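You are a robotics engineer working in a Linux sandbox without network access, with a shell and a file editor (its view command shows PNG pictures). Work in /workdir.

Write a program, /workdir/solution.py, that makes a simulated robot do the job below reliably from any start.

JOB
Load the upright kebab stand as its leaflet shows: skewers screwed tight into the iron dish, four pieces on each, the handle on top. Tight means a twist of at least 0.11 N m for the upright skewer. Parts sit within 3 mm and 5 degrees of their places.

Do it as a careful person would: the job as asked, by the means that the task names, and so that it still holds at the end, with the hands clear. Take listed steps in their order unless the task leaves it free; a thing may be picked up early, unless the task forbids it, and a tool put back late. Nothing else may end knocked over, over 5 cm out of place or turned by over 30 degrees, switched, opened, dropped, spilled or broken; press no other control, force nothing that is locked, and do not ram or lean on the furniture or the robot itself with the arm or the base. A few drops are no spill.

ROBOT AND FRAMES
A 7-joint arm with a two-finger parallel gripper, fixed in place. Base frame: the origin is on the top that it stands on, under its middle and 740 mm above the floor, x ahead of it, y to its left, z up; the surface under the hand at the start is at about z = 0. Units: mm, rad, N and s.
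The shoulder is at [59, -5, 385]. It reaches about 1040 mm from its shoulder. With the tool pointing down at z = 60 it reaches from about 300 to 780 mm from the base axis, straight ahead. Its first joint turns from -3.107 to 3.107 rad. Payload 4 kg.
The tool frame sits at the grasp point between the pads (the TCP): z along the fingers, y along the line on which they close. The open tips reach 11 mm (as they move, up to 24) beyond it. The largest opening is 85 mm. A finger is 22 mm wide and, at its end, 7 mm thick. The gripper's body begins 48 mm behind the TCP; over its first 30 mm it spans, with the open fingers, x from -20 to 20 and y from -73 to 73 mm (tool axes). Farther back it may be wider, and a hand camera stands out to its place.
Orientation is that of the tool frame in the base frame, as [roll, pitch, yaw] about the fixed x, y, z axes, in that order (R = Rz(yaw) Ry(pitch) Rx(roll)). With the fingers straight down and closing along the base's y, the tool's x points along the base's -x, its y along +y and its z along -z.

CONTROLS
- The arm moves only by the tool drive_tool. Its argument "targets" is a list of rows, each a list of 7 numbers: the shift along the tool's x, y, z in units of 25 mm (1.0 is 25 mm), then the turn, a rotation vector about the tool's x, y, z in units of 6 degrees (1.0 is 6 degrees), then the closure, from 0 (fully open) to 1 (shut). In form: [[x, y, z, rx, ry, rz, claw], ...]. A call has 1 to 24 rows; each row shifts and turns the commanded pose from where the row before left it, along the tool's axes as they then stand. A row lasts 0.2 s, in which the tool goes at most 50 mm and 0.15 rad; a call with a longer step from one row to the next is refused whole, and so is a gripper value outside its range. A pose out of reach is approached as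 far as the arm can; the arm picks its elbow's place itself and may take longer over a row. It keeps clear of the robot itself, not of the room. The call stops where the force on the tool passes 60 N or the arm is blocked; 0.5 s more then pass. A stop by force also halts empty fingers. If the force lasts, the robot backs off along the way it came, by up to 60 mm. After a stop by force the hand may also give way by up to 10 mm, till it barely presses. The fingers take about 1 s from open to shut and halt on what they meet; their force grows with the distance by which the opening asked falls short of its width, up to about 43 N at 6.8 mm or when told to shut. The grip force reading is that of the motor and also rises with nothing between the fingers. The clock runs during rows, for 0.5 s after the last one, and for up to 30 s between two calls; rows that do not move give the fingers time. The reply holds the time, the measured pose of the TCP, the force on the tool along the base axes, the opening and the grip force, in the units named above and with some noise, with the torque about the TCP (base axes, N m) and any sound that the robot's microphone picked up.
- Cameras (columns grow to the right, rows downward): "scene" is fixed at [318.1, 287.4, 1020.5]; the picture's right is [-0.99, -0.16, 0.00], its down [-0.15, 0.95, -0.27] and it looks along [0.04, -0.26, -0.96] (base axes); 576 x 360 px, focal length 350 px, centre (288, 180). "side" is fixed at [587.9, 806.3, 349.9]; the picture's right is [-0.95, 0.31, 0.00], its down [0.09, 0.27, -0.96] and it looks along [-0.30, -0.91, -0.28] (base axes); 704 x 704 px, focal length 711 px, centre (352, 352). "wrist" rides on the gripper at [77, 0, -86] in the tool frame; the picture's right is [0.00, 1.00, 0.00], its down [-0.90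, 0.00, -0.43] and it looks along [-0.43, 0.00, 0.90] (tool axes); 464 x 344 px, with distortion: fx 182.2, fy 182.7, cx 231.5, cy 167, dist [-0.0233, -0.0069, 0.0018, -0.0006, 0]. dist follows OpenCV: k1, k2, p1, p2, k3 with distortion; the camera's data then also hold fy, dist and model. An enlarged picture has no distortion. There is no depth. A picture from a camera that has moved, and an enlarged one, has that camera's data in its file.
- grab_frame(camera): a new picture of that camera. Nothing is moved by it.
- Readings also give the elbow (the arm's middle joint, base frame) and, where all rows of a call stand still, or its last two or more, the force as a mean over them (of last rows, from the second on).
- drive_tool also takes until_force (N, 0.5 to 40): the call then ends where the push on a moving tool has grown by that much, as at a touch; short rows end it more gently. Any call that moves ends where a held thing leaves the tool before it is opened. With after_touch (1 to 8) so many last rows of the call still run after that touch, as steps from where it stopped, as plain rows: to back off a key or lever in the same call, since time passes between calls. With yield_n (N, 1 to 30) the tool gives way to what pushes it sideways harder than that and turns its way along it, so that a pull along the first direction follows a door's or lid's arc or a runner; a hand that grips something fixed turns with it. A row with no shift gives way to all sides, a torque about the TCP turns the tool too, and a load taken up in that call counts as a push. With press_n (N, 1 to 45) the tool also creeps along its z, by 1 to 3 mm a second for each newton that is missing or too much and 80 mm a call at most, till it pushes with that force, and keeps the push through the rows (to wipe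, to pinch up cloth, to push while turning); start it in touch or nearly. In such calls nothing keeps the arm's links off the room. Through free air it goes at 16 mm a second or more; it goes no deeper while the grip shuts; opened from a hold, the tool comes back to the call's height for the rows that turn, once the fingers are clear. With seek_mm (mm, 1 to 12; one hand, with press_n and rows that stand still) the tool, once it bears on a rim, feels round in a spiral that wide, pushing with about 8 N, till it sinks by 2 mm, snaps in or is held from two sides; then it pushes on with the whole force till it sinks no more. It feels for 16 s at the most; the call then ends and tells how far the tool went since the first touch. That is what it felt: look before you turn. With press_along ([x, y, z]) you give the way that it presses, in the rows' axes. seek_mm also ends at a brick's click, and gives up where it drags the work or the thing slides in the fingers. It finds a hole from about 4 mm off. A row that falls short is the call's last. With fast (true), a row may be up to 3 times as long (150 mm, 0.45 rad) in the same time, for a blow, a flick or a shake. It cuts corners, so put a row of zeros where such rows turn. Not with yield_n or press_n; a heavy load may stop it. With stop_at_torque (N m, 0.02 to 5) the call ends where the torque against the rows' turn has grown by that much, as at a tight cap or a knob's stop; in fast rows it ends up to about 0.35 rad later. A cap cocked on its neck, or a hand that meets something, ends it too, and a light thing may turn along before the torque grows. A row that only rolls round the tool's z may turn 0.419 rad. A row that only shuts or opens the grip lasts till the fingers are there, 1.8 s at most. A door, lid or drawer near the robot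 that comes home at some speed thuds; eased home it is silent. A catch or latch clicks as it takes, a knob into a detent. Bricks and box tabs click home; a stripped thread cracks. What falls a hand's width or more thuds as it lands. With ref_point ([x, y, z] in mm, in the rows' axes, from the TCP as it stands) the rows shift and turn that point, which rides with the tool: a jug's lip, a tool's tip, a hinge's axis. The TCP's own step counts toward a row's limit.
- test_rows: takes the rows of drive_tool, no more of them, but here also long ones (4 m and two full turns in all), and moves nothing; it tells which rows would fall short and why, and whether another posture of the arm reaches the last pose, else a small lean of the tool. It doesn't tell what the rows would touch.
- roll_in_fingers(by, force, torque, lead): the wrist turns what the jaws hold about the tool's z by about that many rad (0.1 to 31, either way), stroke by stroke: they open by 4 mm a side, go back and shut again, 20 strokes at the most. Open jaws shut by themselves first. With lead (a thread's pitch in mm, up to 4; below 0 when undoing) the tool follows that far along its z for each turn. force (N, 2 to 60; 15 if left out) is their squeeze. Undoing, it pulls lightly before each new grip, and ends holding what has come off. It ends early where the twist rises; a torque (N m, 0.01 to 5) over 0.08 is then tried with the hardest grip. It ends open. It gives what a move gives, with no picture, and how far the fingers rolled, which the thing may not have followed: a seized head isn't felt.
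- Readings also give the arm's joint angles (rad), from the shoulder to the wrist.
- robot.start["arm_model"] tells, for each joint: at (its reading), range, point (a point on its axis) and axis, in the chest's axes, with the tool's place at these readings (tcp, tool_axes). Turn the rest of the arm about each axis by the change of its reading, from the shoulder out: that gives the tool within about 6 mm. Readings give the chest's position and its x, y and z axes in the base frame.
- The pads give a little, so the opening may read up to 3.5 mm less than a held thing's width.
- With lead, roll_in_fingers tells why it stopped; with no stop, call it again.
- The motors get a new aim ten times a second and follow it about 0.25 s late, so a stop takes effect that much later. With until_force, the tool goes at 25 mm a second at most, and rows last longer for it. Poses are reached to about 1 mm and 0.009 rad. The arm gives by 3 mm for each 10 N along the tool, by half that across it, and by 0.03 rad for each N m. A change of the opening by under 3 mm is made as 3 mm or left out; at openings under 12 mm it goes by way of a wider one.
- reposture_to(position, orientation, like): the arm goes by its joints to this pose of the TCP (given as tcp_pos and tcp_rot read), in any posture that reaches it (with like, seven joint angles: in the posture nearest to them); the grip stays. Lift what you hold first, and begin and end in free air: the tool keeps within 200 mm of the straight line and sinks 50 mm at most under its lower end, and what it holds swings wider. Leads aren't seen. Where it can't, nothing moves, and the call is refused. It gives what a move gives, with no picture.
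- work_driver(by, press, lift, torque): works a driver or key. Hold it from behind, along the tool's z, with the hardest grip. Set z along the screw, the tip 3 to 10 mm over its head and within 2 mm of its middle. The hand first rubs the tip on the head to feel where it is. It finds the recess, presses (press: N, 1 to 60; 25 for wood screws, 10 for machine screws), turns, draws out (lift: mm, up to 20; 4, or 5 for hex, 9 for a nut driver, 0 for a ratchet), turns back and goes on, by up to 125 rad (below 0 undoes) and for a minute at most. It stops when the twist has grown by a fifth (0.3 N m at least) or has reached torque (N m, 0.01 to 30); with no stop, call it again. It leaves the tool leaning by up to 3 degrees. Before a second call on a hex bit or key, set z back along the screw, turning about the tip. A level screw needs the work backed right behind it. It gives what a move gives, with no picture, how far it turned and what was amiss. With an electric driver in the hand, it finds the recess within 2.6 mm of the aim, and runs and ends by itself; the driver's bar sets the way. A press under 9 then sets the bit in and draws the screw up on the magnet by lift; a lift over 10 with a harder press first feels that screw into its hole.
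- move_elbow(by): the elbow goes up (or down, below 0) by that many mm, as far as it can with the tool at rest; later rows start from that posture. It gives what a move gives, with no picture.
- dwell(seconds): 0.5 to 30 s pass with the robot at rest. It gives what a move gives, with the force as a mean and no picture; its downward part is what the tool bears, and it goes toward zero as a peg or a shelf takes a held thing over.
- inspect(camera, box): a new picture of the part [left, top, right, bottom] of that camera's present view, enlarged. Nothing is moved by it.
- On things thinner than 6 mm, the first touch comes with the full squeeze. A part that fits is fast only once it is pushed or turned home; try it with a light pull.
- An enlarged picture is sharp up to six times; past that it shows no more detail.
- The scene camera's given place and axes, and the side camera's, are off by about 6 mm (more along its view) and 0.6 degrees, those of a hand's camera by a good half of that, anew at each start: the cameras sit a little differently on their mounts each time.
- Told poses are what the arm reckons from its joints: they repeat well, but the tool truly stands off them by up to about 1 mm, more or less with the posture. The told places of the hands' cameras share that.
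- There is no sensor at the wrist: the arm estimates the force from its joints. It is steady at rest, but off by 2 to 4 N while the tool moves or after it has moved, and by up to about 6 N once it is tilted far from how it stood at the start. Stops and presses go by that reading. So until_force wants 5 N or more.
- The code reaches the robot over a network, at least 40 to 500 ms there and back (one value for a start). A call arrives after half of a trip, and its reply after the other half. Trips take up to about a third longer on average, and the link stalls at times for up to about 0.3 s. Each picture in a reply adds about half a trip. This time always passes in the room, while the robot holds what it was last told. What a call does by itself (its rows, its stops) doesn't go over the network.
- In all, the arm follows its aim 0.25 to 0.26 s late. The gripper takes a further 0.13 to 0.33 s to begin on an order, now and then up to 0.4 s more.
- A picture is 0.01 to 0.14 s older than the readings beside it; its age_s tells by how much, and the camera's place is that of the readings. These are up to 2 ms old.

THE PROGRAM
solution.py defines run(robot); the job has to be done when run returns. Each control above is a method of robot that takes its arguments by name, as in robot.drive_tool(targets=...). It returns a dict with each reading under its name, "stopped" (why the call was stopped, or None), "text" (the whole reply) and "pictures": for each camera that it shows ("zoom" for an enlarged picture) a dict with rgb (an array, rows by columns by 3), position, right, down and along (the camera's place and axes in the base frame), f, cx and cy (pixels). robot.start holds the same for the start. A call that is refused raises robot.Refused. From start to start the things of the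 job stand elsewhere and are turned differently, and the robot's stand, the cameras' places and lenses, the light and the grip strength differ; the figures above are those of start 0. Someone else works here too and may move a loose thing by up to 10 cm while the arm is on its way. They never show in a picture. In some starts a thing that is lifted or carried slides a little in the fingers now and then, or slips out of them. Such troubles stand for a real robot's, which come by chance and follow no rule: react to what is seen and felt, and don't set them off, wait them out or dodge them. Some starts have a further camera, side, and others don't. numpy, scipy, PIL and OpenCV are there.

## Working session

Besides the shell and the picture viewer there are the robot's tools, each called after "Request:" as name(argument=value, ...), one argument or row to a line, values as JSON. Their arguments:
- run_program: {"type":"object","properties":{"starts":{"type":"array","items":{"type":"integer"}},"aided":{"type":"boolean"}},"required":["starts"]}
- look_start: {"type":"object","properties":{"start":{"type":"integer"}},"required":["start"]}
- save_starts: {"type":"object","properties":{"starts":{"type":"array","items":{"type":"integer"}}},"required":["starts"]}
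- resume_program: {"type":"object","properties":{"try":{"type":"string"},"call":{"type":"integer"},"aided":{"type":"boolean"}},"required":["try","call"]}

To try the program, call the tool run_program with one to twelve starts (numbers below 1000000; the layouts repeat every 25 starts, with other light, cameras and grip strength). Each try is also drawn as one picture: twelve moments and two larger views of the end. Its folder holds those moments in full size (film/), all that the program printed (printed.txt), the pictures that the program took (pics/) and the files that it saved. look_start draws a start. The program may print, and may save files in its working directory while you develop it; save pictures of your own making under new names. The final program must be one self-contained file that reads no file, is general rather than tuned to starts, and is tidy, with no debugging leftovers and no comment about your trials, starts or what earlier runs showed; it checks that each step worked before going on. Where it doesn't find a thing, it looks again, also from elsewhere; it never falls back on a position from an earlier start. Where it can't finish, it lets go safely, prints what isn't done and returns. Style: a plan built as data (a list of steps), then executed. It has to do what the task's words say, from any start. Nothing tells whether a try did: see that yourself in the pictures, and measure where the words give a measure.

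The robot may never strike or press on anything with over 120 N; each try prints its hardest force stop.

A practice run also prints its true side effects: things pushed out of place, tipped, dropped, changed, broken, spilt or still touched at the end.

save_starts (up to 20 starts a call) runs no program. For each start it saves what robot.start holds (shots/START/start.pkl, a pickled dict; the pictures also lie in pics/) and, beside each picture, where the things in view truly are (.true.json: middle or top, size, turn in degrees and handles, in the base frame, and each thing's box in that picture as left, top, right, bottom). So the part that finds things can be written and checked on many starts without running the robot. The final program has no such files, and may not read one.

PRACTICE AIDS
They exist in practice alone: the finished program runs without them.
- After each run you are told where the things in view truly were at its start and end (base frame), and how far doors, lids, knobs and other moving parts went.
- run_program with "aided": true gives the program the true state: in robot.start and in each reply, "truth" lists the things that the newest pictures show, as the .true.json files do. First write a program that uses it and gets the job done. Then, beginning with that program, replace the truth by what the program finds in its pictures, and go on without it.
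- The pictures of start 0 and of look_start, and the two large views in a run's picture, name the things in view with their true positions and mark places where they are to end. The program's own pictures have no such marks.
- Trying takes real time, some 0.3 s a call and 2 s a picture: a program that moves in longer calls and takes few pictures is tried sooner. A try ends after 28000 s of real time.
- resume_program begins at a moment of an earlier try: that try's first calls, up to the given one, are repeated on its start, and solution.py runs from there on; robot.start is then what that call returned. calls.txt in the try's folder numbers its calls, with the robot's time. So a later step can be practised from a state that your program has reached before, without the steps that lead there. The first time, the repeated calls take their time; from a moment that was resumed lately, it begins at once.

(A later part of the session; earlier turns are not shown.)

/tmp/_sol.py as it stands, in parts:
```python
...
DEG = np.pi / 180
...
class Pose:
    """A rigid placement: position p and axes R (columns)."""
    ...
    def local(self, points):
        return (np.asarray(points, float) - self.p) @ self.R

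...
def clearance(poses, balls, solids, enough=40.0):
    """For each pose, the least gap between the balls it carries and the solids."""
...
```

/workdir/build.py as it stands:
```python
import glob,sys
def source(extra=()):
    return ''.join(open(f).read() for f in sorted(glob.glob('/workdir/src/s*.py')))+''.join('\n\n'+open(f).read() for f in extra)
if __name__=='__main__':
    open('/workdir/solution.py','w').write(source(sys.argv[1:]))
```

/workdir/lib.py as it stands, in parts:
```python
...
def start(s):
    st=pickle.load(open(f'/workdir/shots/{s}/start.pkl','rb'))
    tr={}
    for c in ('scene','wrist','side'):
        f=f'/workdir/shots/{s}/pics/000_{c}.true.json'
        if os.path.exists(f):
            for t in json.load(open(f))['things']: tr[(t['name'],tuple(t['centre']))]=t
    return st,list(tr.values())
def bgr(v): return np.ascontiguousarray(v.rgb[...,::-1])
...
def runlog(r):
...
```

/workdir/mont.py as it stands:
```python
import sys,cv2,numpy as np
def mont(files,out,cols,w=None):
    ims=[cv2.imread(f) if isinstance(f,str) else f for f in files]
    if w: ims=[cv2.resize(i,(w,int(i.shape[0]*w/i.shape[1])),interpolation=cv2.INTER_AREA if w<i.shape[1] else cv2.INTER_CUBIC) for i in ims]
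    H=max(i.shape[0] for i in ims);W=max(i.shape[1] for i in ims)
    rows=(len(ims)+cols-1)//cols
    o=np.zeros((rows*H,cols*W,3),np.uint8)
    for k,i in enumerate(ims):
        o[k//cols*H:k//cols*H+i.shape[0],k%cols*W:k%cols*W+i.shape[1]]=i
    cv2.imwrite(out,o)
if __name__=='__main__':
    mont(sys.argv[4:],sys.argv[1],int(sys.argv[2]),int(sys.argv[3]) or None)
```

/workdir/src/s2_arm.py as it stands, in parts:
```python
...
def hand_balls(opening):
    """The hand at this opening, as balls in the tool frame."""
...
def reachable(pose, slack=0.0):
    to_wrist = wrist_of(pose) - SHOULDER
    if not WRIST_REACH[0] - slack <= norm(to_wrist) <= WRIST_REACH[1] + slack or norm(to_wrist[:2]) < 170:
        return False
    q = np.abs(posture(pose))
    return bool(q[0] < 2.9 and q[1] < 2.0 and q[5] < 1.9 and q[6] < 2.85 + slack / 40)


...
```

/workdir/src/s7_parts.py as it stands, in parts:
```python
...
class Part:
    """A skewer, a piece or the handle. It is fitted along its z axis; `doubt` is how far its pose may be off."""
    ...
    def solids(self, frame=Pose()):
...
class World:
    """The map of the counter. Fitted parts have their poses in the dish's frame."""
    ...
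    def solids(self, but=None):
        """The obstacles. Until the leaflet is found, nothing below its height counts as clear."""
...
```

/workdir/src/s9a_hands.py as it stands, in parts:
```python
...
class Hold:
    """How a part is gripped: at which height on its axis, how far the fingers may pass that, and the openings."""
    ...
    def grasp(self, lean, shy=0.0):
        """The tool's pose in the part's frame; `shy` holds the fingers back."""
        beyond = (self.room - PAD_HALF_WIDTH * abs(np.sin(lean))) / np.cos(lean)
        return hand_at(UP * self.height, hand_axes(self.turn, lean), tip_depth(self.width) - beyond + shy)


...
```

```bash
cd /workdir && cat src/s3_view.py src/s4_fit.py src/s5_map.py
```

```text
# --------------------------------------------------------------------------
# Pictures
# --------------------------------------------------------------------------


def sample(image, pixels):
    """The image at these pixel places (..., 2); NaN outside it."""
    flat = np.asarray(pixels, np.float32).reshape(-1, 2)
    padded = np.resize(flat, (len(flat) // 1024 + 1, 1024, 2))
    values = cv2.remap(image, padded, None, cv2.INTER_LINEAR, borderValue=(np.nan,) * 4)
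    return values.reshape(-1, *image.shape[2:])[:len(flat)].reshape(pixels.shape[:-1] + image.shape[2:])


def blur(image, sigma):
    return cv2.GaussianBlur(image, (0, 0), sigma)


def slopes(image):
    """The change per pixel along the columns and the rows."""
    return np.stack([cv2.Sobel(image, cv2.CV_32F, 1, 0, scale=0.125),
                     cv2.Sobel(image, cv2.CV_32F, 0, 1, scale=0.125)], -1)


def softened(vectors, half):
    """The vectors with their lengths eased toward one; a length of `half` gives 0.7."""
    return np.nan_to_num(vectors / np.sqrt((vectors ** 2).sum(-1, keepdims=True) + half ** 2))


def doubled(vectors):
    """The vectors with their angles doubled, so that opposite ones agree."""
    x, y = vectors[..., 0], vectors[..., 1]
    return np.stack([x * x - y * y, 2 * x * y], -1)


def tones(rgb):
    """Brightness, red against green, and yellow against blue, all as logarithms."""
    r, g, b = np.moveaxis(np.log(rgb + np.float32(12)), -1, 0)
    return np.stack([0.3 * r + 0.55 * g + 0.15 * b, r - g, (r + g) / 2 - b], -1)


class View:
    """A picture without distortion, and where it was taken from."""

    def __init__(self, picture, mount=Pose(), told=None):
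        self.rgb = picture["rgb"]
        self.smooth = blur(self.rgb.astype(np.float32), 0.7)
        self.tones = tones(self.smooth)
        self.blinds = []
        self.told = told or Pose(picture["position"], Rotation.from_matrix(
            np.column_stack([picture["right"], picture["down"], picture["along"]])).as_matrix())
        self.focal = picture["f"]
        self.centre = np.array([picture["cx"], picture["cy"]]) - 0.5
        self.seat(mount)

    def seat(self, mount):
        self.mount, self.pose = mount, self.told @ mount

    def project(self, points):
        q = self.pose.local(points)
        return q[..., :2] / np.maximum(q[..., 2:], 1.0) * self.focal + self.centre

    def at(self, points):
        return sample(self.tones, self.project(points))

    def rays(self, pixels):
        flat = (np.asarray(pixels, float) - self.centre) / self.focal
        return unit(np.concatenate([flat, np.ones_like(flat[..., :1])], -1) @ self.pose.R.T)

    def onto(self, pixels, z):
        rays = self.rays(pixels)
        return self.pose.p + rays * (z - self.pose.p[2]) / rays[..., 2:]

    def scale(self, point):
        """Pixels per millimetre at this point."""
        return self.focal / self.pose.local(point)[2]


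class Chart:
    """A view redrawn from straight above, true to scale at one height."""

    def __init__(self, view, centre, reach, cell):
        self.view, self.cell = view, cell
        steps = np.arange(-int(reach / cell), int(reach / cell) + 1) * cell
        self.points = np.stack([*np.meshgrid(steps, steps), np.zeros((len(steps),) * 2)], -1) + centre
        source = blur(view.tones, max(0.3, 0.4 * cell * view.focal / norm(view.pose.p - centre)))
        self.tones = sample(source, view.project(self.points))

    def edges(self, weights, half):
        """Where this mix of the tones rises, and which way."""
        return softened(slopes(blur(self.tones @ np.float32(weights), 0.9)) / self.cell, half)

    def distances(self, point):
        return np.linalg.norm(self.points[..., :2] - point[:2], axis=-1)

    def match(self, field, outline, turns, least, signed=True):
        """Scores and poses at which the outline (points and normals) lies on the field's edges, the best first."""
        points, normals = outline
        half = int(np.linalg.norm(points, axis=1).max() / self.cell) + 2
        field = np.pad(field if signed else doubled(field), ((half, half), (half, half), (0, 0))).astype(np.float32)
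        found = []
        for turn in turns:
            R = spin(turn)[:2, :2]
            cells = np.round(points @ R.T / self.cell).astype(int) + half
            pattern = np.zeros((2 * half + 1, 2 * half + 1, 2), np.float32)
            np.add.at(pattern, (cells[:, 1], cells[:, 0]), normals @ R.T if signed else doubled(normals @ R.T))
            scores = cv2.matchTemplate(field, pattern, cv2.TM_CCORR) / len(points)
            found += [(score, Pose(at_height(point, 0), spin(turn))) for score, point in self.peaks(scores, least, 5)]
        return sorted(found, key=lambda match: -match[0])

    def peaks(self, scores, least, size):
        top = (scores == cv2.dilate(scores, np.ones((size, size)))) & (scores > least)
        return sorted(zip(scores[top].tolist(), self.points[top]), key=lambda peak: -peak[0])


def flat(points, z):
    return np.column_stack([points, np.full(len(points), z)])


def circle(radius, count=48, centre=(0, 0)):
    """Points round a circle, and their outward normals."""
    angles = np.arange(count) * 2 * np.pi / count
    normals = np.column_stack([np.cos(angles), np.sin(angles)])
    return normals * radius + centre, normals


def polygon(corners, spacing, closed=True):
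    """Points along the sides between counter-clockwise corners, and their outward normals."""
    corners = np.array(corners, float)
    points, normals = [], []
    for a, b in zip(corners if closed else corners[:-1], np.roll(corners, -1, 0)):
        count = max(1, round(norm(b - a) / spacing))
        points.append(a + (np.arange(count)[:, None] + 0.5) / count * (b - a))
        normals.append(np.tile(unit([b[1] - a[1], a[0] - b[0]]), (count, 1)))
    return np.vstack(points), np.vstack(normals)


def rectangle(size, spacing):
    return polygon(np.array([[-1, -1], [1, -1], [1, 1], [-1, 1]]) * size[:2] / 2, spacing)


class Cameras:
    """Takes the pictures. `mount` is how the hand camera truly sits against its told place."""

    def __init__(self, robot, arm):
        self.robot, self.arm = robot, arm
        self.lens = robot.start["pictures"]["wrist"]
        self.on_hand = arm.pose.inverse() @ View(self.lens).told
        self.mount = Pose()

    def scene(self):
        return View(self.robot.grab_frame(camera="scene")["pictures"]["scene"])

    def wide(self):
        height, width = self.lens["rgb"].shape[:2]
        return self.enlarged([0, 0, width, height])

    def close(self, points, margin):
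        """A picture from the hand that shows these points with a margin in millimetres."""
        q = (self.arm.pose @ self.on_hand @ self.mount).local(np.atleast_2d(points))
        pixels = q[:, :2] / q[:, 2:] * self.lens["f"] + [self.lens["cx"], self.lens["cy"]]
        spread = margin * self.lens["f"] * np.linalg.norm(q, axis=1, keepdims=True) / q[:, 2:] ** 2
        low, high = (pixels - spread).min(0), (pixels + spread).max(0)
        full = np.array(self.lens["rgb"].shape[1::-1])
        size = full * np.clip(((high - low) / full).max(), 1 / 6, 1)
        corner = np.clip((low + high - size) / 2, 0, full - size)
        return self.enlarged(np.round([*corner, *(corner + size)]).astype(int).tolist())

    def enlarged(self, box):
        picture = self.robot.inspect(camera="wrist", box=box)["pictures"]["zoom"]
        view = View(picture, self.mount, self.arm.pose @ self.on_hand)
        view.raw, view.hand, view.w = picture, self.arm.pose, self.arm.opening  # dev
        view.blinds = finger_solids(self.arm.pose, self.arm.opening)
        return view


# --------------------------------------------------------------------------
# Fitting models of the metal parts to the edges in pictures
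# --------------------------------------------------------------------------


class Turned:
    """A round body: its profile, the circles that show as edges, and the heights between which its flanks show."""

    def __init__(self, profile, rims=(), flanks=(), bore=0.0, at=(0, 0, 0)):
        self.radii, self.heights = np.array(profile, float).T
        self.rims, self.flanks, self.bore, self.at = rims, flanks, bore, np.array(at, float)

    def moved(self, to):
        return Turned(np.column_stack([self.radii, self.heights]), self.rims, self.flanks, self.bore, self.at + to)

    def radius(self, z):
        return np.interp(z, self.heights, self.radii, left=0, right=0)

    def holds(self, points):
        q = points - self.at
        radial = np.hypot(q[..., 0], q[..., 1])
        return ((radial < self.radius(q[..., 2]) - 0.2) & (radial > self.bore + 0.2 * bool(self.bore))
                & (q[..., 2] < self.heights[-1] - 0.2))

    def edges(self, eye, spacing):
        """Points on the edges seen from the eye, and the edges' directions there."""
        for radius, z in self.rims:
            points, normals = circle(radius, int(np.clip(2 * np.pi * radius / spacing, 14, 100)))
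            yield flat(points, z) + self.at, flat(normals @ [[0, 1], [-1, 0]], 0)
        to_eye = eye - self.at
        for low, high in self.flanks:
            z = np.linspace(low, high, int(np.clip((high - low) / spacing, 3, 30)) + 2)[1:-1]
            slope = (self.radius(z[-1]) - self.radius(z[0])) / (z[-1] - z[0])
            cosine = (self.radius(z[0]) + slope * (to_eye[2] - z[0])) / max(norm(to_eye[:2]), 1e-6)
            for side in (-1, 1) if abs(cosine) < 0.9 else ():
                out = heading(bearing(to_eye) + side * np.arccos(cosine))
                yield self.at + np.outer(self.radius(z), out) + np.outer(z, UP), np.tile(UP + slope * out, (len(z), 1))


class Ridge:
    """A straight edge."""

    def __init__(self, start, end):
        self.start, self.end = np.array(start, float), np.array(end, float)

    def holds(self, points):
        return np.zeros(points.shape[:-1], bool)

    def edges(self, eye, spacing):
        points = np.linspace(self.start, self.end, int(np.clip(norm(self.end - self.start) / spacing, 3, 16)))
        yield points, np.tile(unit(self.end - self.start), (len(points), 1))


def outline(model, pose, view, spacing=4.0):
    """The model's edge points that the view shows, in the model's frame, and the edges' normals in the picture."""
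    eye = pose.local(view.pose.p)
    step = spacing / max(view.scale(pose.p), 0.1)
    points, tangents = (np.vstack(part) for part in zip(*(edge for body in model for edge in body.edges(eye, step))))
    pixels = view.project(pose(points))
    shown = ((pixels > 3) & (pixels < np.array(view.rgb.shape[1::-1]) - 4)).all(1)
    points, tangents, pixels = points[shown], tangents[shown], pixels[shown]
    sight = points[:, None] + unit(eye - points)[:, None] * np.geomspace(0.6, min(norm(eye), 260), 80)[:, None]
    hidden = np.zeros(len(points), bool)
    for body in model:
        hidden |= body.holds(sight).any(1)
    for solid in view.blinds:
        hidden |= (solid.distance(pose(sight[:, 25:])) < 0).any(1)
    along = unit(view.project(pose(points + 0.1 * tangents)) - pixels)
    return points[~hidden], along[~hidden] @ [[0, 1], [-1, 0]]


def edge_offsets(view, pixels, normals, reach):
    """For each point, how far along its normal the likeliest edge lies, and from 0 to 1 how clear that edge is."""
    steps = np.arange(-reach - 2, reach + 2.01, 0.5)
    across = pixels[:, None] + normals[:, None] * steps[:, None]
    along = (normals @ [[0, 1], [-1, 0]])[:, None]
    profile = np.nan_to_num(np.mean([sample(view.smooth, across + k * along) for k in (-1.5, 0, 1.5)], 0))
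    rise = np.linalg.norm(profile[:, 2:] - profile[:, :-2], axis=-1)
    rise /= np.sqrt(np.median(profile.mean(-1), 1, keepdims=True) + 30)
    middle, before, after = rise[:, 1:-1], rise[:, :-2], rise[:, 2:]
    clear = middle ** 2 / (middle ** 2 + 0.5 ** 2)
    merit = clear * middle ** 0.3 * (middle >= before) * (middle > after) * np.exp(-(steps[2:-2] / reach) ** 2)
    best = np.arange(len(pixels)), merit.argmax(1)
    bend = np.minimum(before[best] - 2 * middle[best] + after[best], -1e-6)
    shift = np.clip(0.25 * (before[best] - after[best]) / bend, -0.25, 0.25)
    return steps[2:-2][best[1]] + shift, clear[best] * (merit[best] > 0)


def spread(shift, rise, tilt, turn):
    """How far a pose may be off, in millimetres and degrees, along and about the base's axes."""
    return np.array([shift, shift, rise, tilt * DEG, tilt * DEG, turn * DEG])


def fit(model, start, views, leeway, reach=8.0, mount_leeway=None):
    """The pose near the start that lays the model on the views' edges, and the share of its outline that they bear out.

    With mount_leeway the views' common mount is fitted too.
    """
    leeway = leeway if mount_leeway is None else np.concatenate([leeway, mount_leeway])
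    change, mount = np.zeros(len(leeway)), views[0].mount

    def place(numbers):
        if mount_leeway is not None:
            for view in views:
                view.seat(mount.nudged(numbers[6:]))
        return start.nudged(numbers)

    def positions(numbers):
        pose = place(numbers)
        return np.concatenate([(view.project(pose(points)) * normals).sum(1)
                               for view, (points, normals) in zip(views, outlines)])

    for width in [*np.geomspace(reach, 2.5, 5), 2.0, 2.0]:
        pose = place(change)
        outlines = [outline(model, pose, view) for view in views]
        if sum(len(points) for points, _ in outlines) < 20:
            return start, 0.0
        offsets, clear = np.hstack([edge_offsets(view, view.project(pose(points)), normals, width)
                                    for view, (points, normals) in zip(views, outlines) if len(points)])
        now = positions(change)
        slope = np.column_stack([(positions(change + 1e-3 * step) - now) / 1e-3 for step in np.diag(leeway)])
        misses = offsets
        for _ in range(4):
            weights = 0.3 * clear / (1 + (misses / (0.25 * width)) ** 2)
            step = np.linalg.solve(slope.T * weights @ slope + np.eye(len(leeway)),
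                                   slope.T * weights @ offsets - change / leeway)
            misses = offsets - slope @ step
        change = change + step * leeway
    return place(change), float(np.mean(clear * (np.abs(misses) < 1.0)))


def search(model, starts, view, reach, step):
    """The best of the starts, each shifted over a level grid, by how well the model lies on the view's edges."""
    grain = max(1.0, 0.6 * step * view.scale(starts[0].p))
    gradients = [slopes(blur(channel, grain)) * grain for channel in np.moveaxis(view.smooth, -1, 0)]
    field = sum(doubled(g) for g in gradients) / (sum((g ** 2).sum(-1, keepdims=True) for g in gradients) + 60)
    steps = np.arange(-int(reach / step), int(reach / step) + 1) * step
    shifts = flat(np.stack(np.meshgrid(steps, steps), -1).reshape(-1, 2), 0)
    best = (-1.0, starts[0])
    for start in starts:
        points, normals = outline(model, start, view, 7.0)
        if len(points) >= 10:
            seen = np.nan_to_num(sample(field, view.project(start(points) + shifts[:, None])))
            scores = (seen * doubled(normals)).sum(-1).mean(1)
            best = max(best, (scores.max(), start.shifted(shifts[scores.argmax()])), key=lambda found: found[0])
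    return best[1]


# --------------------------------------------------------------------------
# The rough map: what a wide picture tells
# --------------------------------------------------------------------------

SLATE_SIZE = np.array([264.0, 211.0, 12.0])
RACK_SIZE = np.array([210.0, 68.0, 14.0])
RACK_PITCH = 70.0
LEAFLET_WIDTH, LEAFLET_HEIGHT, LEAFLET_LEAN = 420.0, 305.0, 30.5 * DEG
LID_RADIUS = 126.0
WORK_REACH = 950.0

# Least and greatest tones of each colour, against those of the counter.
COLOURS = {
    "orange": ((-3, 0.40, 0.30), (3, 3, 3)),
    "onion": ((-3, 0.11, -3), (3, 3, 0.10)),
    "green": ((-3, -3, 0.24), (3, -0.04, 3)),
    "paneer": ((0.10, -0.03, 0.07), (3, 0.14, 0.36)),
    "cream": ((-3, -0.03, 0.065), (3, 0.14, 0.40)),
    "wood": ((-0.15, 0.12, 0.25), (3, 0.42, 3)),
    "knob": ((-3, 0.14, 0.15), (0.0, 0.45, 0.62)),
    "plain": ((-3, -0.09, -0.12), (0.25, 0.09, 0.12)),
}


def likeness(relative_tones, colour):
    """From 0 to 1, how well each pixel has the colour."""
    low, high = COLOURS[colour]
    inside = np.minimum(relative_tones - np.float32(low), np.float32(high) - relative_tones)
    return np.nan_to_num(np.clip(inside / np.float32([0.16, 0.06, 0.08]) + 0.5, 0, 1).min(-1))


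def counter_tones(view, dish):
    """The tones of the counter, as seen round the dish."""
    ring = np.vstack([circle(radius, 60, dish.p[:2])[0] for radius in (97, 105, 115)])
    return np.nanmedian(view.at(flat(ring, 0)), 0)


def ring_mean(image, cell, inner, outer):
    steps = np.arange(-int(outer / cell), int(outer / cell) + 1) * cell
    radii = np.hypot(*np.meshgrid(steps, steps))
    kernel = ((radii >= inner) & (radii <= outer)).astype(np.float32)
    return cv2.filter2D(image, -1, kernel / kernel.sum(), borderType=cv2.BORDER_CONSTANT)


def spot_dish(view):
    chart = Chart(view, at_height(SHOULDER, 15), WORK_REACH, 3.0)
    for _, pose in chart.match(chart.edges([1, 0, 0], 0.02), circle(86, 90), [0.0], 0.7):
        inside, outside = (view.at(pose(flat(circle(radius)[0], 10)))[:, 0] for radius in (70, 102))
        if np.mean(inside < outside - 0.2) > 0.6:
            return pose
    return None


def spot_slate(view, dish):
    chart = Chart(view, at_height(dish.p, SLATE_SIZE[2] / 2), 550, 5.0)
    found = chart.match(chart.edges([1, 0, 0], 0.012), rectangle(SLATE_SIZE, 6), np.arange(0, 180, 1.5) * DEG, 0.6)
    return next((pose for _, pose in found if norm((pose.p - SHOULDER)[:2]) > 200), None)


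def spot_rack(view, dish):
    chart = Chart(view, at_height(dish.p, RACK_SIZE[2] / 2), 500, 4.0)
    found = chart.match(chart.edges([0, 0, -1], 0.015), rectangle(RACK_SIZE, 6), np.arange(0, 180, 2) * DEG, 0.65)
    return found[0][1] if found else None


def spot_lid(view, slate, dish):
    """The glass lid that lies beyond the slate."""
    chart = Chart(view, at_height(slate.p + unit(slate.p - dish.p) * 300, 8), 180, 2.0)
    found = chart.match(chart.edges([1, 0, 0], 0.02), circle(LID_RADIUS, 120), [0.0], 0.45, signed=False)
    return next((pose for _, pose in found if norm(pose.p - slate.p) > 230), None)


def leaflet_face(leaflet):
    """The frame of the leaning sheet: x along its lower edge, y up the sheet."""
    return leaflet @ Pose(R=rot([np.pi / 2 - LEAFLET_LEAN, 0, 0]))


def spot_leaflet(view, dish):
    """The middle of the leaflet's lower edge, with y pointing to its back."""
    chart = Chart(view, at_height(dish.p, 0), 700, 5.0)
    half = LEAFLET_WIDTH / 2
    edge = polygon([[-half, 25], [-half, 0], [half, 0], [half, 25]], 5, closed=False)
    border, outward = polygon([[-half, 110], [-half, 0], [half, 0], [half, 110]], 8, closed=False)
    sheet = np.stack(np.meshgrid(np.arange(-180, 180, 6.0), np.arange(10, 120, 6.0)), -1).reshape(-1, 2)
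    base, paper = counter_tones(view, dish), np.array([1.0, 0.0, 1.5])
    best = (0.75, None)
    for _, pose in chart.match(chart.edges(-paper, 0.008), edge, np.arange(0, 360, 1.5) * DEG, 0.5):
        face = leaflet_face(pose)
        inside, outside = (view.at(face(flat(border + step * outward, 0))) - base for step in (-13, 12))
        usual = np.median(np.nan_to_num(inside), 0)
        printed = np.mean(view.at(face(flat(sheet, 0)))[:, 0] < base[0] + usual[0] - 0.4)
        score = np.mean(np.clip(np.nan_to_num((inside - outside) @ paper) / 0.15, -1, 1))
        if -450 < pose.local(dish.p)[1] < -80 and usual[1] < 0.12 and 0.08 < printed < 0.4 and score > best[0]:
            best = (score, pose)
    return best[1]


def spot_blobs(view, base, colour, centre, reach, radius=16.0):
    """Scores and places of the patches of this colour that stand alone on a plain ground, the best first."""
    chart = Chart(view, centre, reach, 2.0)
    like = likeness(chart.tones - base, colour)
    ground = ring_mean(likeness(chart.tones - base, "plain"), 2.0, 1.6 * radius, 2.1 * radius)
    score = (ring_mean(like, 2.0, 0.35 * radius, radius) - ring_mean(like, 2.0, 1.5 * radius, 1.9 * radius)) * ground
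    return chart.peaks(blur(score, 1.5), 0.1, int(radius))
```

```bash
cd /workdir && cat src/s6_piece.py lib.py; nproc
```

```text
# --------------------------------------------------------------------------
# Measuring a piece of food from its silhouettes and its hole
# --------------------------------------------------------------------------


class Kind:
    """A rounded block with a hole along z.

    Its lumps make it look larger than it is to the touch; the powers of its
    corners and edges run from 1 (sharp) to 2 (round).
    """

    def __init__(self, name, size, looks, powers):
        self.name, (self.width, self.height) = name, size
        self.looks, self.powers = looks, powers
        self.square = powers[0] < 2

    def extent(self, directions):
        """How far the block reaches from its middle along these directions."""
        n, (width, height), (p, q) = np.abs(directions), self.looks, self.powers
        level = width / 2 * (n[..., 0] ** p + n[..., 1] ** p) ** (1 / p)
        return (level ** q + (height / 2 * n[..., 2]) ** q) ** (1 / q)


KINDS = {kind.name: kind for kind in (
    Kind("orange", (32.0, 28.0), (33.5, 29.5), (1.47, 1.27)),
    Kind("onion", (36.0, 18.0), (36.6, 18.6), (2.0, 1.27)),
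    Kind("green", (31.0, 27.0), (32.2, 28.2), (1.36, 1.30)),
    Kind("paneer", (30.0, 20.0), (31.6, 21.6), (1.24, 1.34)),
)}


class Sighting:
    """One close view of a piece: the planes that touch its silhouette, and where it shows a dark hole."""

    def __init__(self, view, kind, near, base):
        self.view, self.normals = view, np.zeros((0, 3))
        scale = view.scale(near)
        pixels = np.moveaxis(np.indices(view.rgb.shape[1::-1]), 0, -1).swapaxes(0, 1)
        radii = np.linalg.norm(np.cross(view.rays(pixels), near - view.pose.p), axis=-1)
        relative = blur(view.tones, 0.25 * scale) - base
        like = likeness(relative, kind.name)
        if kind.name == "paneer":
            ground = np.percentile(relative[(radii > 28) & (radii < 36)][:, 0], 70)
            like = np.maximum(likeness(relative, "cream"), (relative[..., 0] > ground + 0.2) & (radii < 20))
        disc = cv2.getStructuringElement(cv2.MORPH_ELLIPSE, (int(1.2 * scale) * 2 + 1,) * 2)
        mask = ndimage.binary_fill_holes((like > 0.5) & (radii < 30)).astype(np.uint8)
        labels = cv2.connectedComponents(cv2.morphologyEx(mask, cv2.MORPH_OPEN, disc))[1]
        inner = labels[(radii < 15) & (labels > 0)]
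        self.area = 0.0
        if len(inner) == 0:
            return
        hull = cv2.convexHull(cv2.findNonZero((labels == np.bincount(inner).argmax()).astype(np.uint8)))
        self.area = cv2.contourArea(hull) / scale ** 2
        outward = circle(1, 36)[1]
        touch = hull[(hull[:, 0] @ outward.T).argmax(0), 0] + 0.5 * outward
        self.normals = unit(np.cross(view.rays(touch - outward @ [[0, 1], [-1, 0]] * 20), view.rays(touch)))
        self.normals *= np.sign((self.normals * (view.rays(touch + outward) - view.rays(touch))).sum(1))[:, None]
        self.hull = hull
        inside = cv2.fillConvexPoly(np.zeros(mask.shape, np.float32), hull, 1.0)
        light = np.log(view.smooth.max(-1) + 12)
        cover = ring_mean(inside, 1 / scale, 5.5, 8)
        dip = ring_mean(light * inside, 1 / scale, 5.5, 8) / np.maximum(cover, 0.01) - ring_mean(light, 1 / scale, 0, 3.2)
        self.dip = (dip * (cover > 0.8) * inside).astype(np.float32)


@functools.lru_cache(maxsize=None)
def orientations(square):
    """Rotations that cover the ways in which a piece can lie."""
    found = []
    for tilt in np.arange(0, 91, 7.5) * DEG:
        count = max(1, round(48 * np.sin(tilt)))
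        for way, turn in itertools.product(np.arange(count) * 2 * np.pi / count, range(0, 90 if square else 1, 6)):
            found.append(rot(heading(way) * tilt) @ spin(turn * DEG))
    return np.array(found)


def likeliest(kind, sightings, axes):
    """Of these orientations, the pose that suits the sightings best, its misfit, and how clearly its hole shows."""
    normals = np.vstack([s.normals for s in sightings])
    wanted = np.concatenate([s.normals @ s.view.pose.p for s in sightings]) - kind.extent(normals @ axes)
    weights = np.ones_like(wanted)
    for _ in range(4):
        weighted = weights[:, None] * normals.T
        centres = np.linalg.solve(weighted @ normals, weighted @ wanted[..., None])[..., 0]
        misses = wanted - centres @ normals.T
        weights = 1 / (1 + misses ** 2)
    misfit = np.log1p(misses ** 2).mean(1)
    shown, evidence = np.zeros(len(axes)), np.zeros(len(axes))
    for s in sightings:
        facing = (axes[:, :, 2] * unit(s.view.pose.p - centres)).sum(1)
        mouths = centres + axes[:, :, 2] * np.sign(facing)[:, None] * (kind.looks[1] / 2 - 0.5)
        dips = np.maximum(np.nan_to_num(sample(s.dip, s.view.project(mouths))), 0) / max(s.dip.max(), 0.8)
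        trust = np.clip((np.abs(facing) - 0.4) / 0.3, 0, 1)
        evidence += dips * np.clip(np.abs(facing) / 0.4, 0, 1) - 0.25 * trust
        shown = np.maximum(shown, dips * trust)
    best = np.argmin(misfit - evidence / len(sightings))
    return Pose(centres[best], axes[best]), misfit[best], shown[best]


def piece_pose(kind, sightings):
    rough = likeliest(kind, sightings, orientations(kind.square))[0]
    turns = np.array(list(itertools.product(np.arange(-7.5, 8, 1.5) * DEG, repeat=3)))
    return likeliest(kind, sightings, rough.R @ Rotation.from_rotvec(turns).as_matrix())


def hole_shift(before, after, mouth):
    """How far a held piece's top has moved between two views, along the tool's axes, and how alike it looks.

    Each view comes with the tool's pose; `mouth` is the pose of the hole's mouth in the tool's frame.
    """
    steps = np.arange(-20, 20.1, 0.25)
    grid = mouth.p + np.stack(np.meshgrid(steps, steps), -1) @ [unit(np.cross([0, 1, 0], mouth.axis)), [0, 1, 0]]
    charts = []
    for view, tool in (before, after):
        light = np.nan_to_num(sample(np.log(view.smooth.max(-1) + 12), view.project(tool(grid))))
        charts.append(blur(light, 1.5) - blur(light, 12))
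    scores = cv2.matchTemplate(charts[1], charts[0][44:-44, 44:-44], cv2.TM_CCOEFF_NORMED)
    row, column = np.unravel_index(scores.argmax(), scores.shape)
    return grid[row + 36, column + 36] - mouth.p, float(scores.max())
import sys,pickle,json,glob,time,os
sys.path.insert(0,'/workdir')
from build import source
open('/tmp/_sol.py','w').write(source())
exec(compile(source(),'/tmp/_sol.py','exec'))
from mont import mont
np.set_printoptions(precision=2,suppress=True,linewidth=170)
def start(s):
    st=pickle.load(open(f'/workdir/shots/{s}/start.pkl','rb'))
    tr={}
    for c in ('scene','wrist','side'):
        f=f'/workdir/shots/{s}/pics/000_{c}.true.json'
        if os.path.exists(f):
            for t in json.load(open(f))['things']: tr[(t['name'],tuple(t['centre']))]=t
    return st,list(tr.values())
def bgr(v): return np.ascontiguousarray(v.rgb[...,::-1])
def dots(im,px,col=(0,255,255),r=1,k=1):
    for p in np.asarray(px).reshape(-1,2):
        if np.all(np.abs(p)<1e4): cv2.circle(im,tuple(np.round(((p+.5)*k-.5)*16).astype(int).tolist()),int(r*16),col,-1,cv2.LINE_AA,4)
def label(im,t,at=(4,16),col=(0,255,255),s=.5): cv2.putText(im,str(t),at,0,s,col,1,cv2.LINE_AA)
STARTS=sorted(int(d) for d in os.listdir('/workdir/shots'))
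DATA={int(d.split('start')[1]):d for d in sorted(glob.glob('/workdir/runs/01[34]_start*'))}
def data(s): return pickle.load(open(DATA[s]+'/data.pkl','rb'))
def views(D,tag,mount=Pose()):
    out=[]
    for e in D['log']:
        if e['tag']==tag:
            v=View(e['pic'],mount); v.hand=Pose(e['p'],e['R']); v.blinds=finger_solids(v.hand,e['w']); v.truth=e['truth']; v.w=e['w']; v.q=e['q']; out.append(v)
    return out

def overlay(model,pose,v,k=2,im=None,col=(0,0,255)):
    im=cv2.resize(bgr(v),None,fx=k,fy=k,interpolation=cv2.INTER_CUBIC) if im is None else im
    pts,n=outline(model,pose,v,6); dots(im,v.project(pose(pts)),col,.9,k); return im

def runlog(r):
    d=sorted(glob.glob(f'/workdir/runs/{r}*'))[0]; L=pickle.load(open(d+'/log.pkl','rb'))
    for e in L['log']:
        vs=[]
        for x in e['views']:
            v=View({**x['raw'],'rgb':cv2.imdecode(x['png'],1)},Pose(*x['mount']),Pose(*x['told'])); v.hand=Pose(*x['hand']); v.w=x['w']; v.raw=x['raw']; v.blinds=finger_solids(v.hand,v.w); vs.append(v)
        e['views']=vs
    return L
2
```

```bash
cd /workdir && ls runs | tail -8; grep -n -B12 -A6 "TROUBLE" runs/020_start2/log.txt | cut -c1-190 | head -120
```

```text
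016_start0
017_start0
018_start0
019_start0
020_start0
020_start1
020_start16
020_start2
90-89 take orange 31.20 3.90 [-0.34  0.34  0.15]
91-90 stand 0.82 [-0.34  0.02 -0.4 ] 0.30
92-91 slip orange [0. 0. 0.] 0.83 
93-92 thread [0. 0. 0.] False 105.61 [ 0.3 -1.3 -0.1] 31.20
94-93 release 43.91
95-94 height orange 0.68 1096.44
96-95 STEP thread the orange piece on skewer 3 793.80
97-96 piece orange [1155, 1112, 1037] 0.53 0.84 [159.41  37.97  15.4 ] 7.95
98-97 choose orange (63, 30, np.float64(38.0)) 
99-98 felt stopped in row 8: the force on the tool changed by as much a 5.46
100-99 felt stopped in row 2: the force on the tool changed by as much a 5.50
101-100 blocked [-0.08 -0.7  -5.45] [ 0.5 -2.4 -0.8]
102:101 TROUBLE something is in the way of the fingers
103-102 STEP thread the orange piece on skewer 3 845.90
104-103 piece orange [1152, 1110, 1028] 0.52 0.84 [159.15  37.83  15.42] 6.05
105-104 choose orange (134, 30, np.float64(38.0)) 
106-105 felt stopped in row 9: the force on the tool changed by as much a 7.67
107-106 felt stopped in row 2: the force on the tool changed by as much a 7.71
108-107 blocked [ 0.38 -0.32 -7.69] [ 0.  -3.2  1.4]
109:108 TROUBLE something is in the way of the fingers
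110-109 STEP thread the orange piece on skewer 3 897.00
111-110 piece orange [1148, 1113, 1028] 0.52 0.84 [159.6   37.88  15.52] 6.05
112-111 choose orange (177, 42, np.float64(44.0)) 
113-112 choose orange (177, 42, np.float64(44.0)) 
114-113 take orange 31.20 3.70 [-0.49  0.22 -0.46]
115-114 piece orange [1175, 1090, 1192] 0.39 0.88 [381.93 175.78  27.47] 1.50
--
156-155 take green 30.00 3.80 [-0.78  0.07 -0.87]
157-156 stand 0.86 [ 0.16  0.25 -0.52] -0.08
158-157 slip green [0.   0.25 0.  ] 0.92 
159-158 thread [0. 0. 0.] False 106.29 [-0.5  0.5  1.2] 30.00
160-159 release 0.99
161-160 height green 0.74 1068.14
162-161 STEP thread the green piece on skewer 2 1293.90
163-162 piece green [1048, 1092, 995] 0.25 0.88 [223.24 166.41  14.29] 1.50
164-163 choose green (13, 6, np.float64(43.0)) 
165-164 take green 30.00 3.50 [ 0.14  0.69 -0.45]
166-165 stand 0.81 [ 0.13 -0.14  0.15] 0.21
167-166 slip green [ 3.23  0.   -0.35] 0.81 
168:167 TROUBLE the green piece has shifted in the fingers
169-168 STEP thread the green piece on skewer 2 1365.40
170-169 piece green [1088, 1120, 1126] 0.21 0.87 [423.2   48.16  25.86] 1.50
171-170 choose green (4, 0, np.float64(43.0)) 
172-171 take green 30.00 3.20 [-0.3   0.06 -0.08]
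173-172 stand 0.83 [-0.5  -0.12  0.05] -0.16
174-173 slip green [0.   0.25 0.  ] 0.88 
```

```bash
cd /workdir && grep -n -B8 -A6 "TROUBLE" runs/020_start0/log.txt | cut -c1-190 | head -70; grep -h pinch runs/020_start*/log.txt | cut -c1-100 | awk '{printf "%s:%s/%s ", $5,$6,$7; if (NR%12==0) print ""}'
```

```text
85-84 stand 0.82 [-0.3  -0.62  0.06] -0.02
86-85 slip orange [ 0.   -0.25  0.  ] 0.87 
87-86 thread [0. 0. 0.] False 105.87 [ 2.3 -0.6  0. ] 31.20
88-87 release 42.87
89-88 height orange 1.11 1096.66
90-89 STEP thread the orange piece on skewer 3 599.30
91-90 piece orange [1202, 1199, 1232] 0.39 0.97 [383.57 185.21  18.01] 40.45
92-91 choose orange (23, 6, np.float64(44.0)) 
93:92 TROUBLE no clear way for the hand
94-93 STEP thread the orange piece on skewer 3 620.00
95-94 piece orange [1215, 1210, 1210] 0.42 0.96 [383.85 185.22  17.85] 40.45
96-95 choose orange (63, -36, np.float64(44.0)) 
97-96 take orange 31.20 4.30 [ 0.29 -0.91  0.83]
98-97 piece orange [1174, 1125, 1246] 0.27 0.91 [474.64 197.06  27.6 ] 5.31
99-98 choose orange (0, 0, np.float64(44.0)) 
1:0.20/0.06 1:0.21/0.41 1:0.13/-0.27 2:0.15/0.29 3:0.43/-0.05 1:0.28/-0.15 1:0.06/0.29 2:0.26/-0.01 1:0.03/-0.16 2:0.34/-0.17 1:0.12/0.06 2:0.02/-0.31 
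3:-0.08/-0.42 4:0.14/-2.72 1:0.58/-0.26 1:0.14/-0.35 2:-0.15/-0.68 3:0.48/-1.28 
```

```bash
cd /workdir && cat > t13.py <<'E'
from lib import *
L=runlog('020_start2')
e=L['log'][96]
ims=[bgr(v) for v in e['views']]
c=[x for x in L['log'] if x['tag']=='chart'][0]
ims+= [bgr(v) for v in c['views']]
print([i.shape for i in ims])
ims=[cv2.resize(i,(464,344)) for i in ims]
cv2.imwrite('v/a.png',np.vstack([np.hstack(ims[:3]),np.hstack(ims[3:6])]))
print(L['log'][97]['values'][2][0]['loose'])
E
python t13.py; cat mont.py; ls runs/020_start2; sed -n 1,3p runs/020_start2/calls.txt
```

```text
[(348, 464, 3), (348, 464, 3), (348, 464, 3), (348, 464, 3), (348, 464, 3), (348, 464, 3)]
[('orange', (array([159.41,  37.97,  15.4 ]), array([[ 0.33, -0.94,  0.  ],
       [ 0.94,  0.33,  0.  ],
       [-0.  ,  0.  ,  1.  ]])), 0.0), ('onion', (array([409.48, -17.74,   9.  ]), array([[1., 0., 0.],
       [0., 1., 0.],
       [0., 0., 1.]])), 4.0), ('onion', (array([279.36,  97.78,  21.  ]), array([[1., 0., 0.],
       [0., 1., 0.],
       [0., 0., 1.]])), 4.0), ('onion', (array([ 350.15, -148.67,    9.  ]), array([[1., 0., 0.],
       [0., 1., 0.],
       [0., 0., 1.]])), 4.0), ('green', (array([386.82,  86.48,  25.5 ]), array([[1., 0., 0.],
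       [0., 1., 0.],
       [0., 0., 1.]])), 4.0), ('green', (array([465.96, 156.45,  13.5 ]), array([[1., 0., 0.],
       [0., 1., 0.],
       [0., 0., 1.]])), 4.0), ('green', (array([231.45, 164.53,  13.5 ]), array([[1., 0., 0.],
       [0., 1., 0.],
       [0., 0., 1.]])), 4.0), ('paneer', (array([616.98, -21.14,  10.  ]), array([[1., 0., 0.],
       [0., 1., 0.],
       [0., 0., 1.]])), 4.0), ('paneer', (array([249.93, -98.53,  10.  ]), array([[1., 0., 0.],
       [0., 1., 0.],
       [0., 0., 1.]])), 4.0), ('paneer', (array([293.35, 237.65,  10.  ]), array([[1., 0., 0.],
       [0., 1., 0.],
       [0., 0., 1.]])), 4.0)]
import sys,cv2,numpy as np
def mont(files,out,cols,w=None):
    ims=[cv2.imread(f) if isinstance(f,str) else f for f in files]
    if w: ims=[cv2.resize(i,(w,int(i.shape[0]*w/i.shape[1])),interpolation=cv2.INTER_AREA if w<i.shape[1] else cv2.INTER_CUBIC) for i in ims]
    H=max(i.shape[0] for i in ims);W=max(i.shape[1] for i in ims)
    rows=(len(ims)+cols-1)//cols
    o=np.zeros((rows*H,cols*W,3),np.uint8)
    for k,i in enumerate(ims):
        o[k//cols*H:k//cols*H+i.shape[0],k%cols*W:k%cols*W+i.shape[1]]=i
    cv2.imwrite(out,o)
if __name__=='__main__':
    mont(sys.argv[4:],sys.argv[1],int(sys.argv[2]),int(sys.argv[3]) or None)
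calls.txt
film
film.png
log.pkl
log.txt
pics
printed.txt
solution.py
1 0.2 s grab_frame
2 1.1 s test_rows
3 5.0 s drive_tool
```

View /workdir/v/a.png

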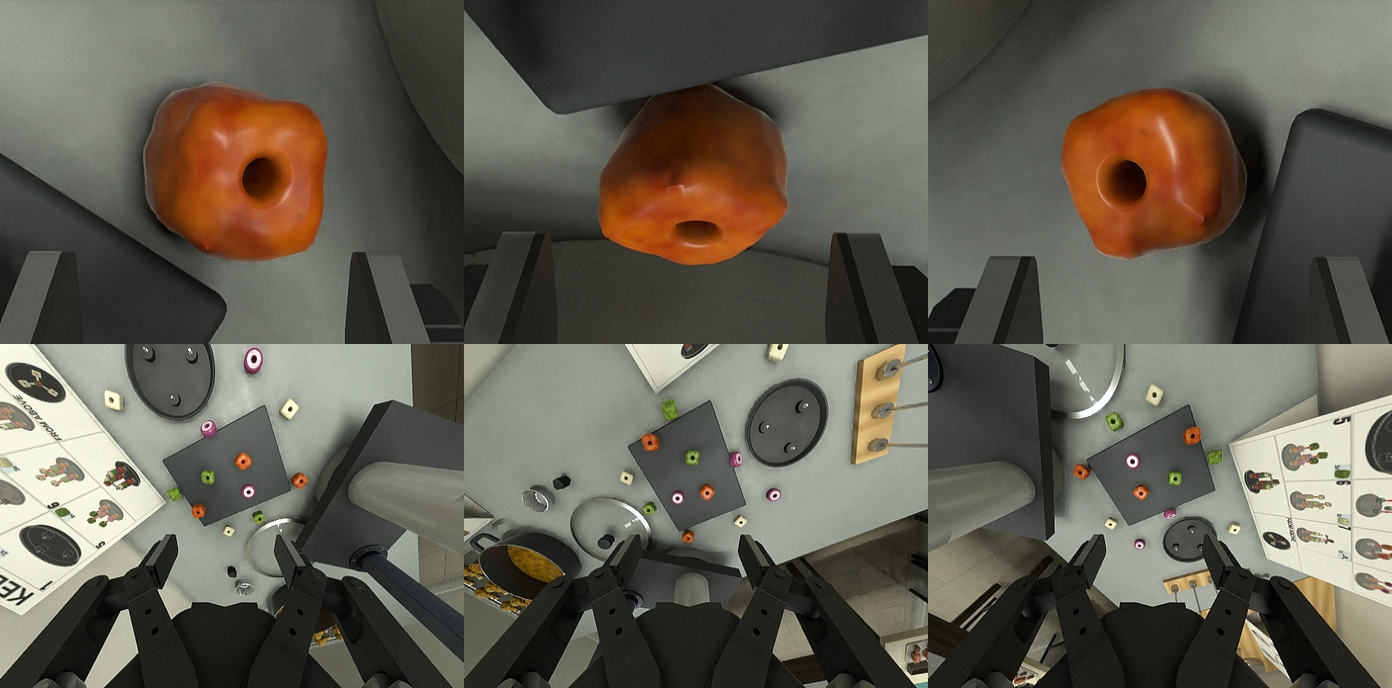

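```bash
cd /workdir && cat > t13.py <<'E'
from lib import *
L=runlog('020_start2')
st,tr=start(2)
for t in tr:
    if any(k in t['name'] for k in ('slate','board','plate','platter','stand','mount')): print(t)
print([t['name'] for t in tr])
def mkworld(W):
    w=World()
    for k,v in W['fixed'].items(): setattr(w,k,v and Pose(*v))
    w.loose=[Part(n,Pose(*p),d) for n,p,d in W['loose']]
    w.stacks=[[Part(n,Pose(*p),d) for n,p,d in s] for s in W['stacks']]
    return w
w=mkworld(L['log'][97]['values'][2][0])
print(w.slate.p,w.slate.yaw/DEG)
part=w.loose[0]
print(w.slate.local(part.pose.p))
sol=w.solids(but=part)
for turn in range(0,360,90):
  for shy in (0,2,4,7):
    h=Hold(part,turn*DEG,3.0); g=part.pose@h.grasp(30*DEG,shy)
    gaps=[clearance([g],hand_balls(38),[s])[0] for s in sol]
    print(turn,shy,reachable(g),g.p,g.axis,np.round(min(gaps),1),int(np.argmin(gaps)),np.round(gaps[:10],1))
E
python t13.py
```

```text
['iron drip dish', 'orange tikka cube', 'orange tikka cube', 'orange tikka cube', 'onion chunk', 'onion chunk', 'onion chunk', 'green tikka cube', 'green tikka cube', 'green tikka cube', 'paneer cube', 'paneer cube', 'paneer cube', 'three-armed handle', 'upright skewer', 'upright skewer']
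[337.5   74.06   0.  ] 39.907801020573594
[-159.76   86.57   15.4 ]
0 0 True [162.34  46.38  30.81] [-0.16 -0.47 -0.87] -20.3 0 [-20.3  19.5  40.    6.7  40.   40.   40.   40.   40.    6. ]
0 2 True [162.67  47.32  32.54] [-0.16 -0.47 -0.87] -19.2 0 [-19.2  20.2  40.    8.5  40.   40.   40.   40.   40.    5.9]
0 4 True [163.    48.26  34.27] [-0.16 -0.47 -0.87] -18.9 0 [-18.9  20.9  40.   10.2  40.   40.   40.   40.   40.    6.1]
0 7 True [163.49  49.68  36.87] [-0.16 -0.47 -0.87] -18.4 0 [-18.4  22.   40.   12.8  40.   40.   40.   40.   40.    5.9]
90 0 False [151.01  40.9   30.81] [ 0.47 -0.16 -0.87] -47.6 0 [-47.6 -44.3 -12.3   6.7  40.   40.   40.   40.   40.    3.9]
90 2 False [150.07  41.23  32.54] [ 0.47 -0.16 -0.87] -45.9 0 [-45.9 -45.2 -13.1   8.5  40.   40.   40.   40.   40.    5.4]
90 4 False [149.12  41.56  34.27] [ 0.47 -0.16 -0.87] -46.1 1 [-44.1 -46.1 -13.9  10.2  40.   40.   40.   40.   40.    6.9]
90 7 False [147.71  42.05  36.87] [ 0.47 -0.16 -0.87] -47.5 1 [-41.5 -47.5 -15.1  12.8  40.   40.   40.   40.   40.    9.2]
180 0 False [156.49  29.57  30.81] [ 0.16  0.47 -0.87] -44.9 1 [-41.4 -44.9  40.    6.7  40.   40.   40.   40.   40.    8. ]
180 2 False [156.16  28.63  32.54] [ 0.16  0.47 -0.87] -45.3 1 [-39.6 -45.3  40.    8.5  40.   40.   40.   40.   40.    9.6]
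180 4 False [155.83  27.68  34.27] [ 0.16  0.47 -0.87] -45.7 1 [-38.7 -45.7  40.   10.2  40.   40.   40.   40.   40.   11.3]
180 7 False [155.33  26.27  36.87] [ 0.16  0.47 -0.87] -46.3 1 [-39.2 -46.3  40.   12.8  40.   40.   40.   40.   40.   14. ]
270 0 True [167.82  35.05  30.81] [-0.47  0.16 -0.87] 1.5 9 [ 9.6 21.7 40.   6.7 40.  40.  40.  40.  40.   1.5]
270 2 True [168.76  34.72  32.54] [-0.47  0.16 -0.87] 1.5 9 [10.5 22.6 40.   8.5 40.  40.  40.  40.  40.   1.5]
270 4 True [169.7   34.39  34.27] [-0.47  0.16 -0.87] 1.3 9 [11.5 23.4 40.  10.2 40.  40.  40.  40.  40.   1.3]
270 7 True [171.12  33.89  36.87] [-0.47  0.16 -0.87] 2.2 9 [12.9 24.7 40.  12.8 40.  40.  40.  40.  40.   2.2]
```

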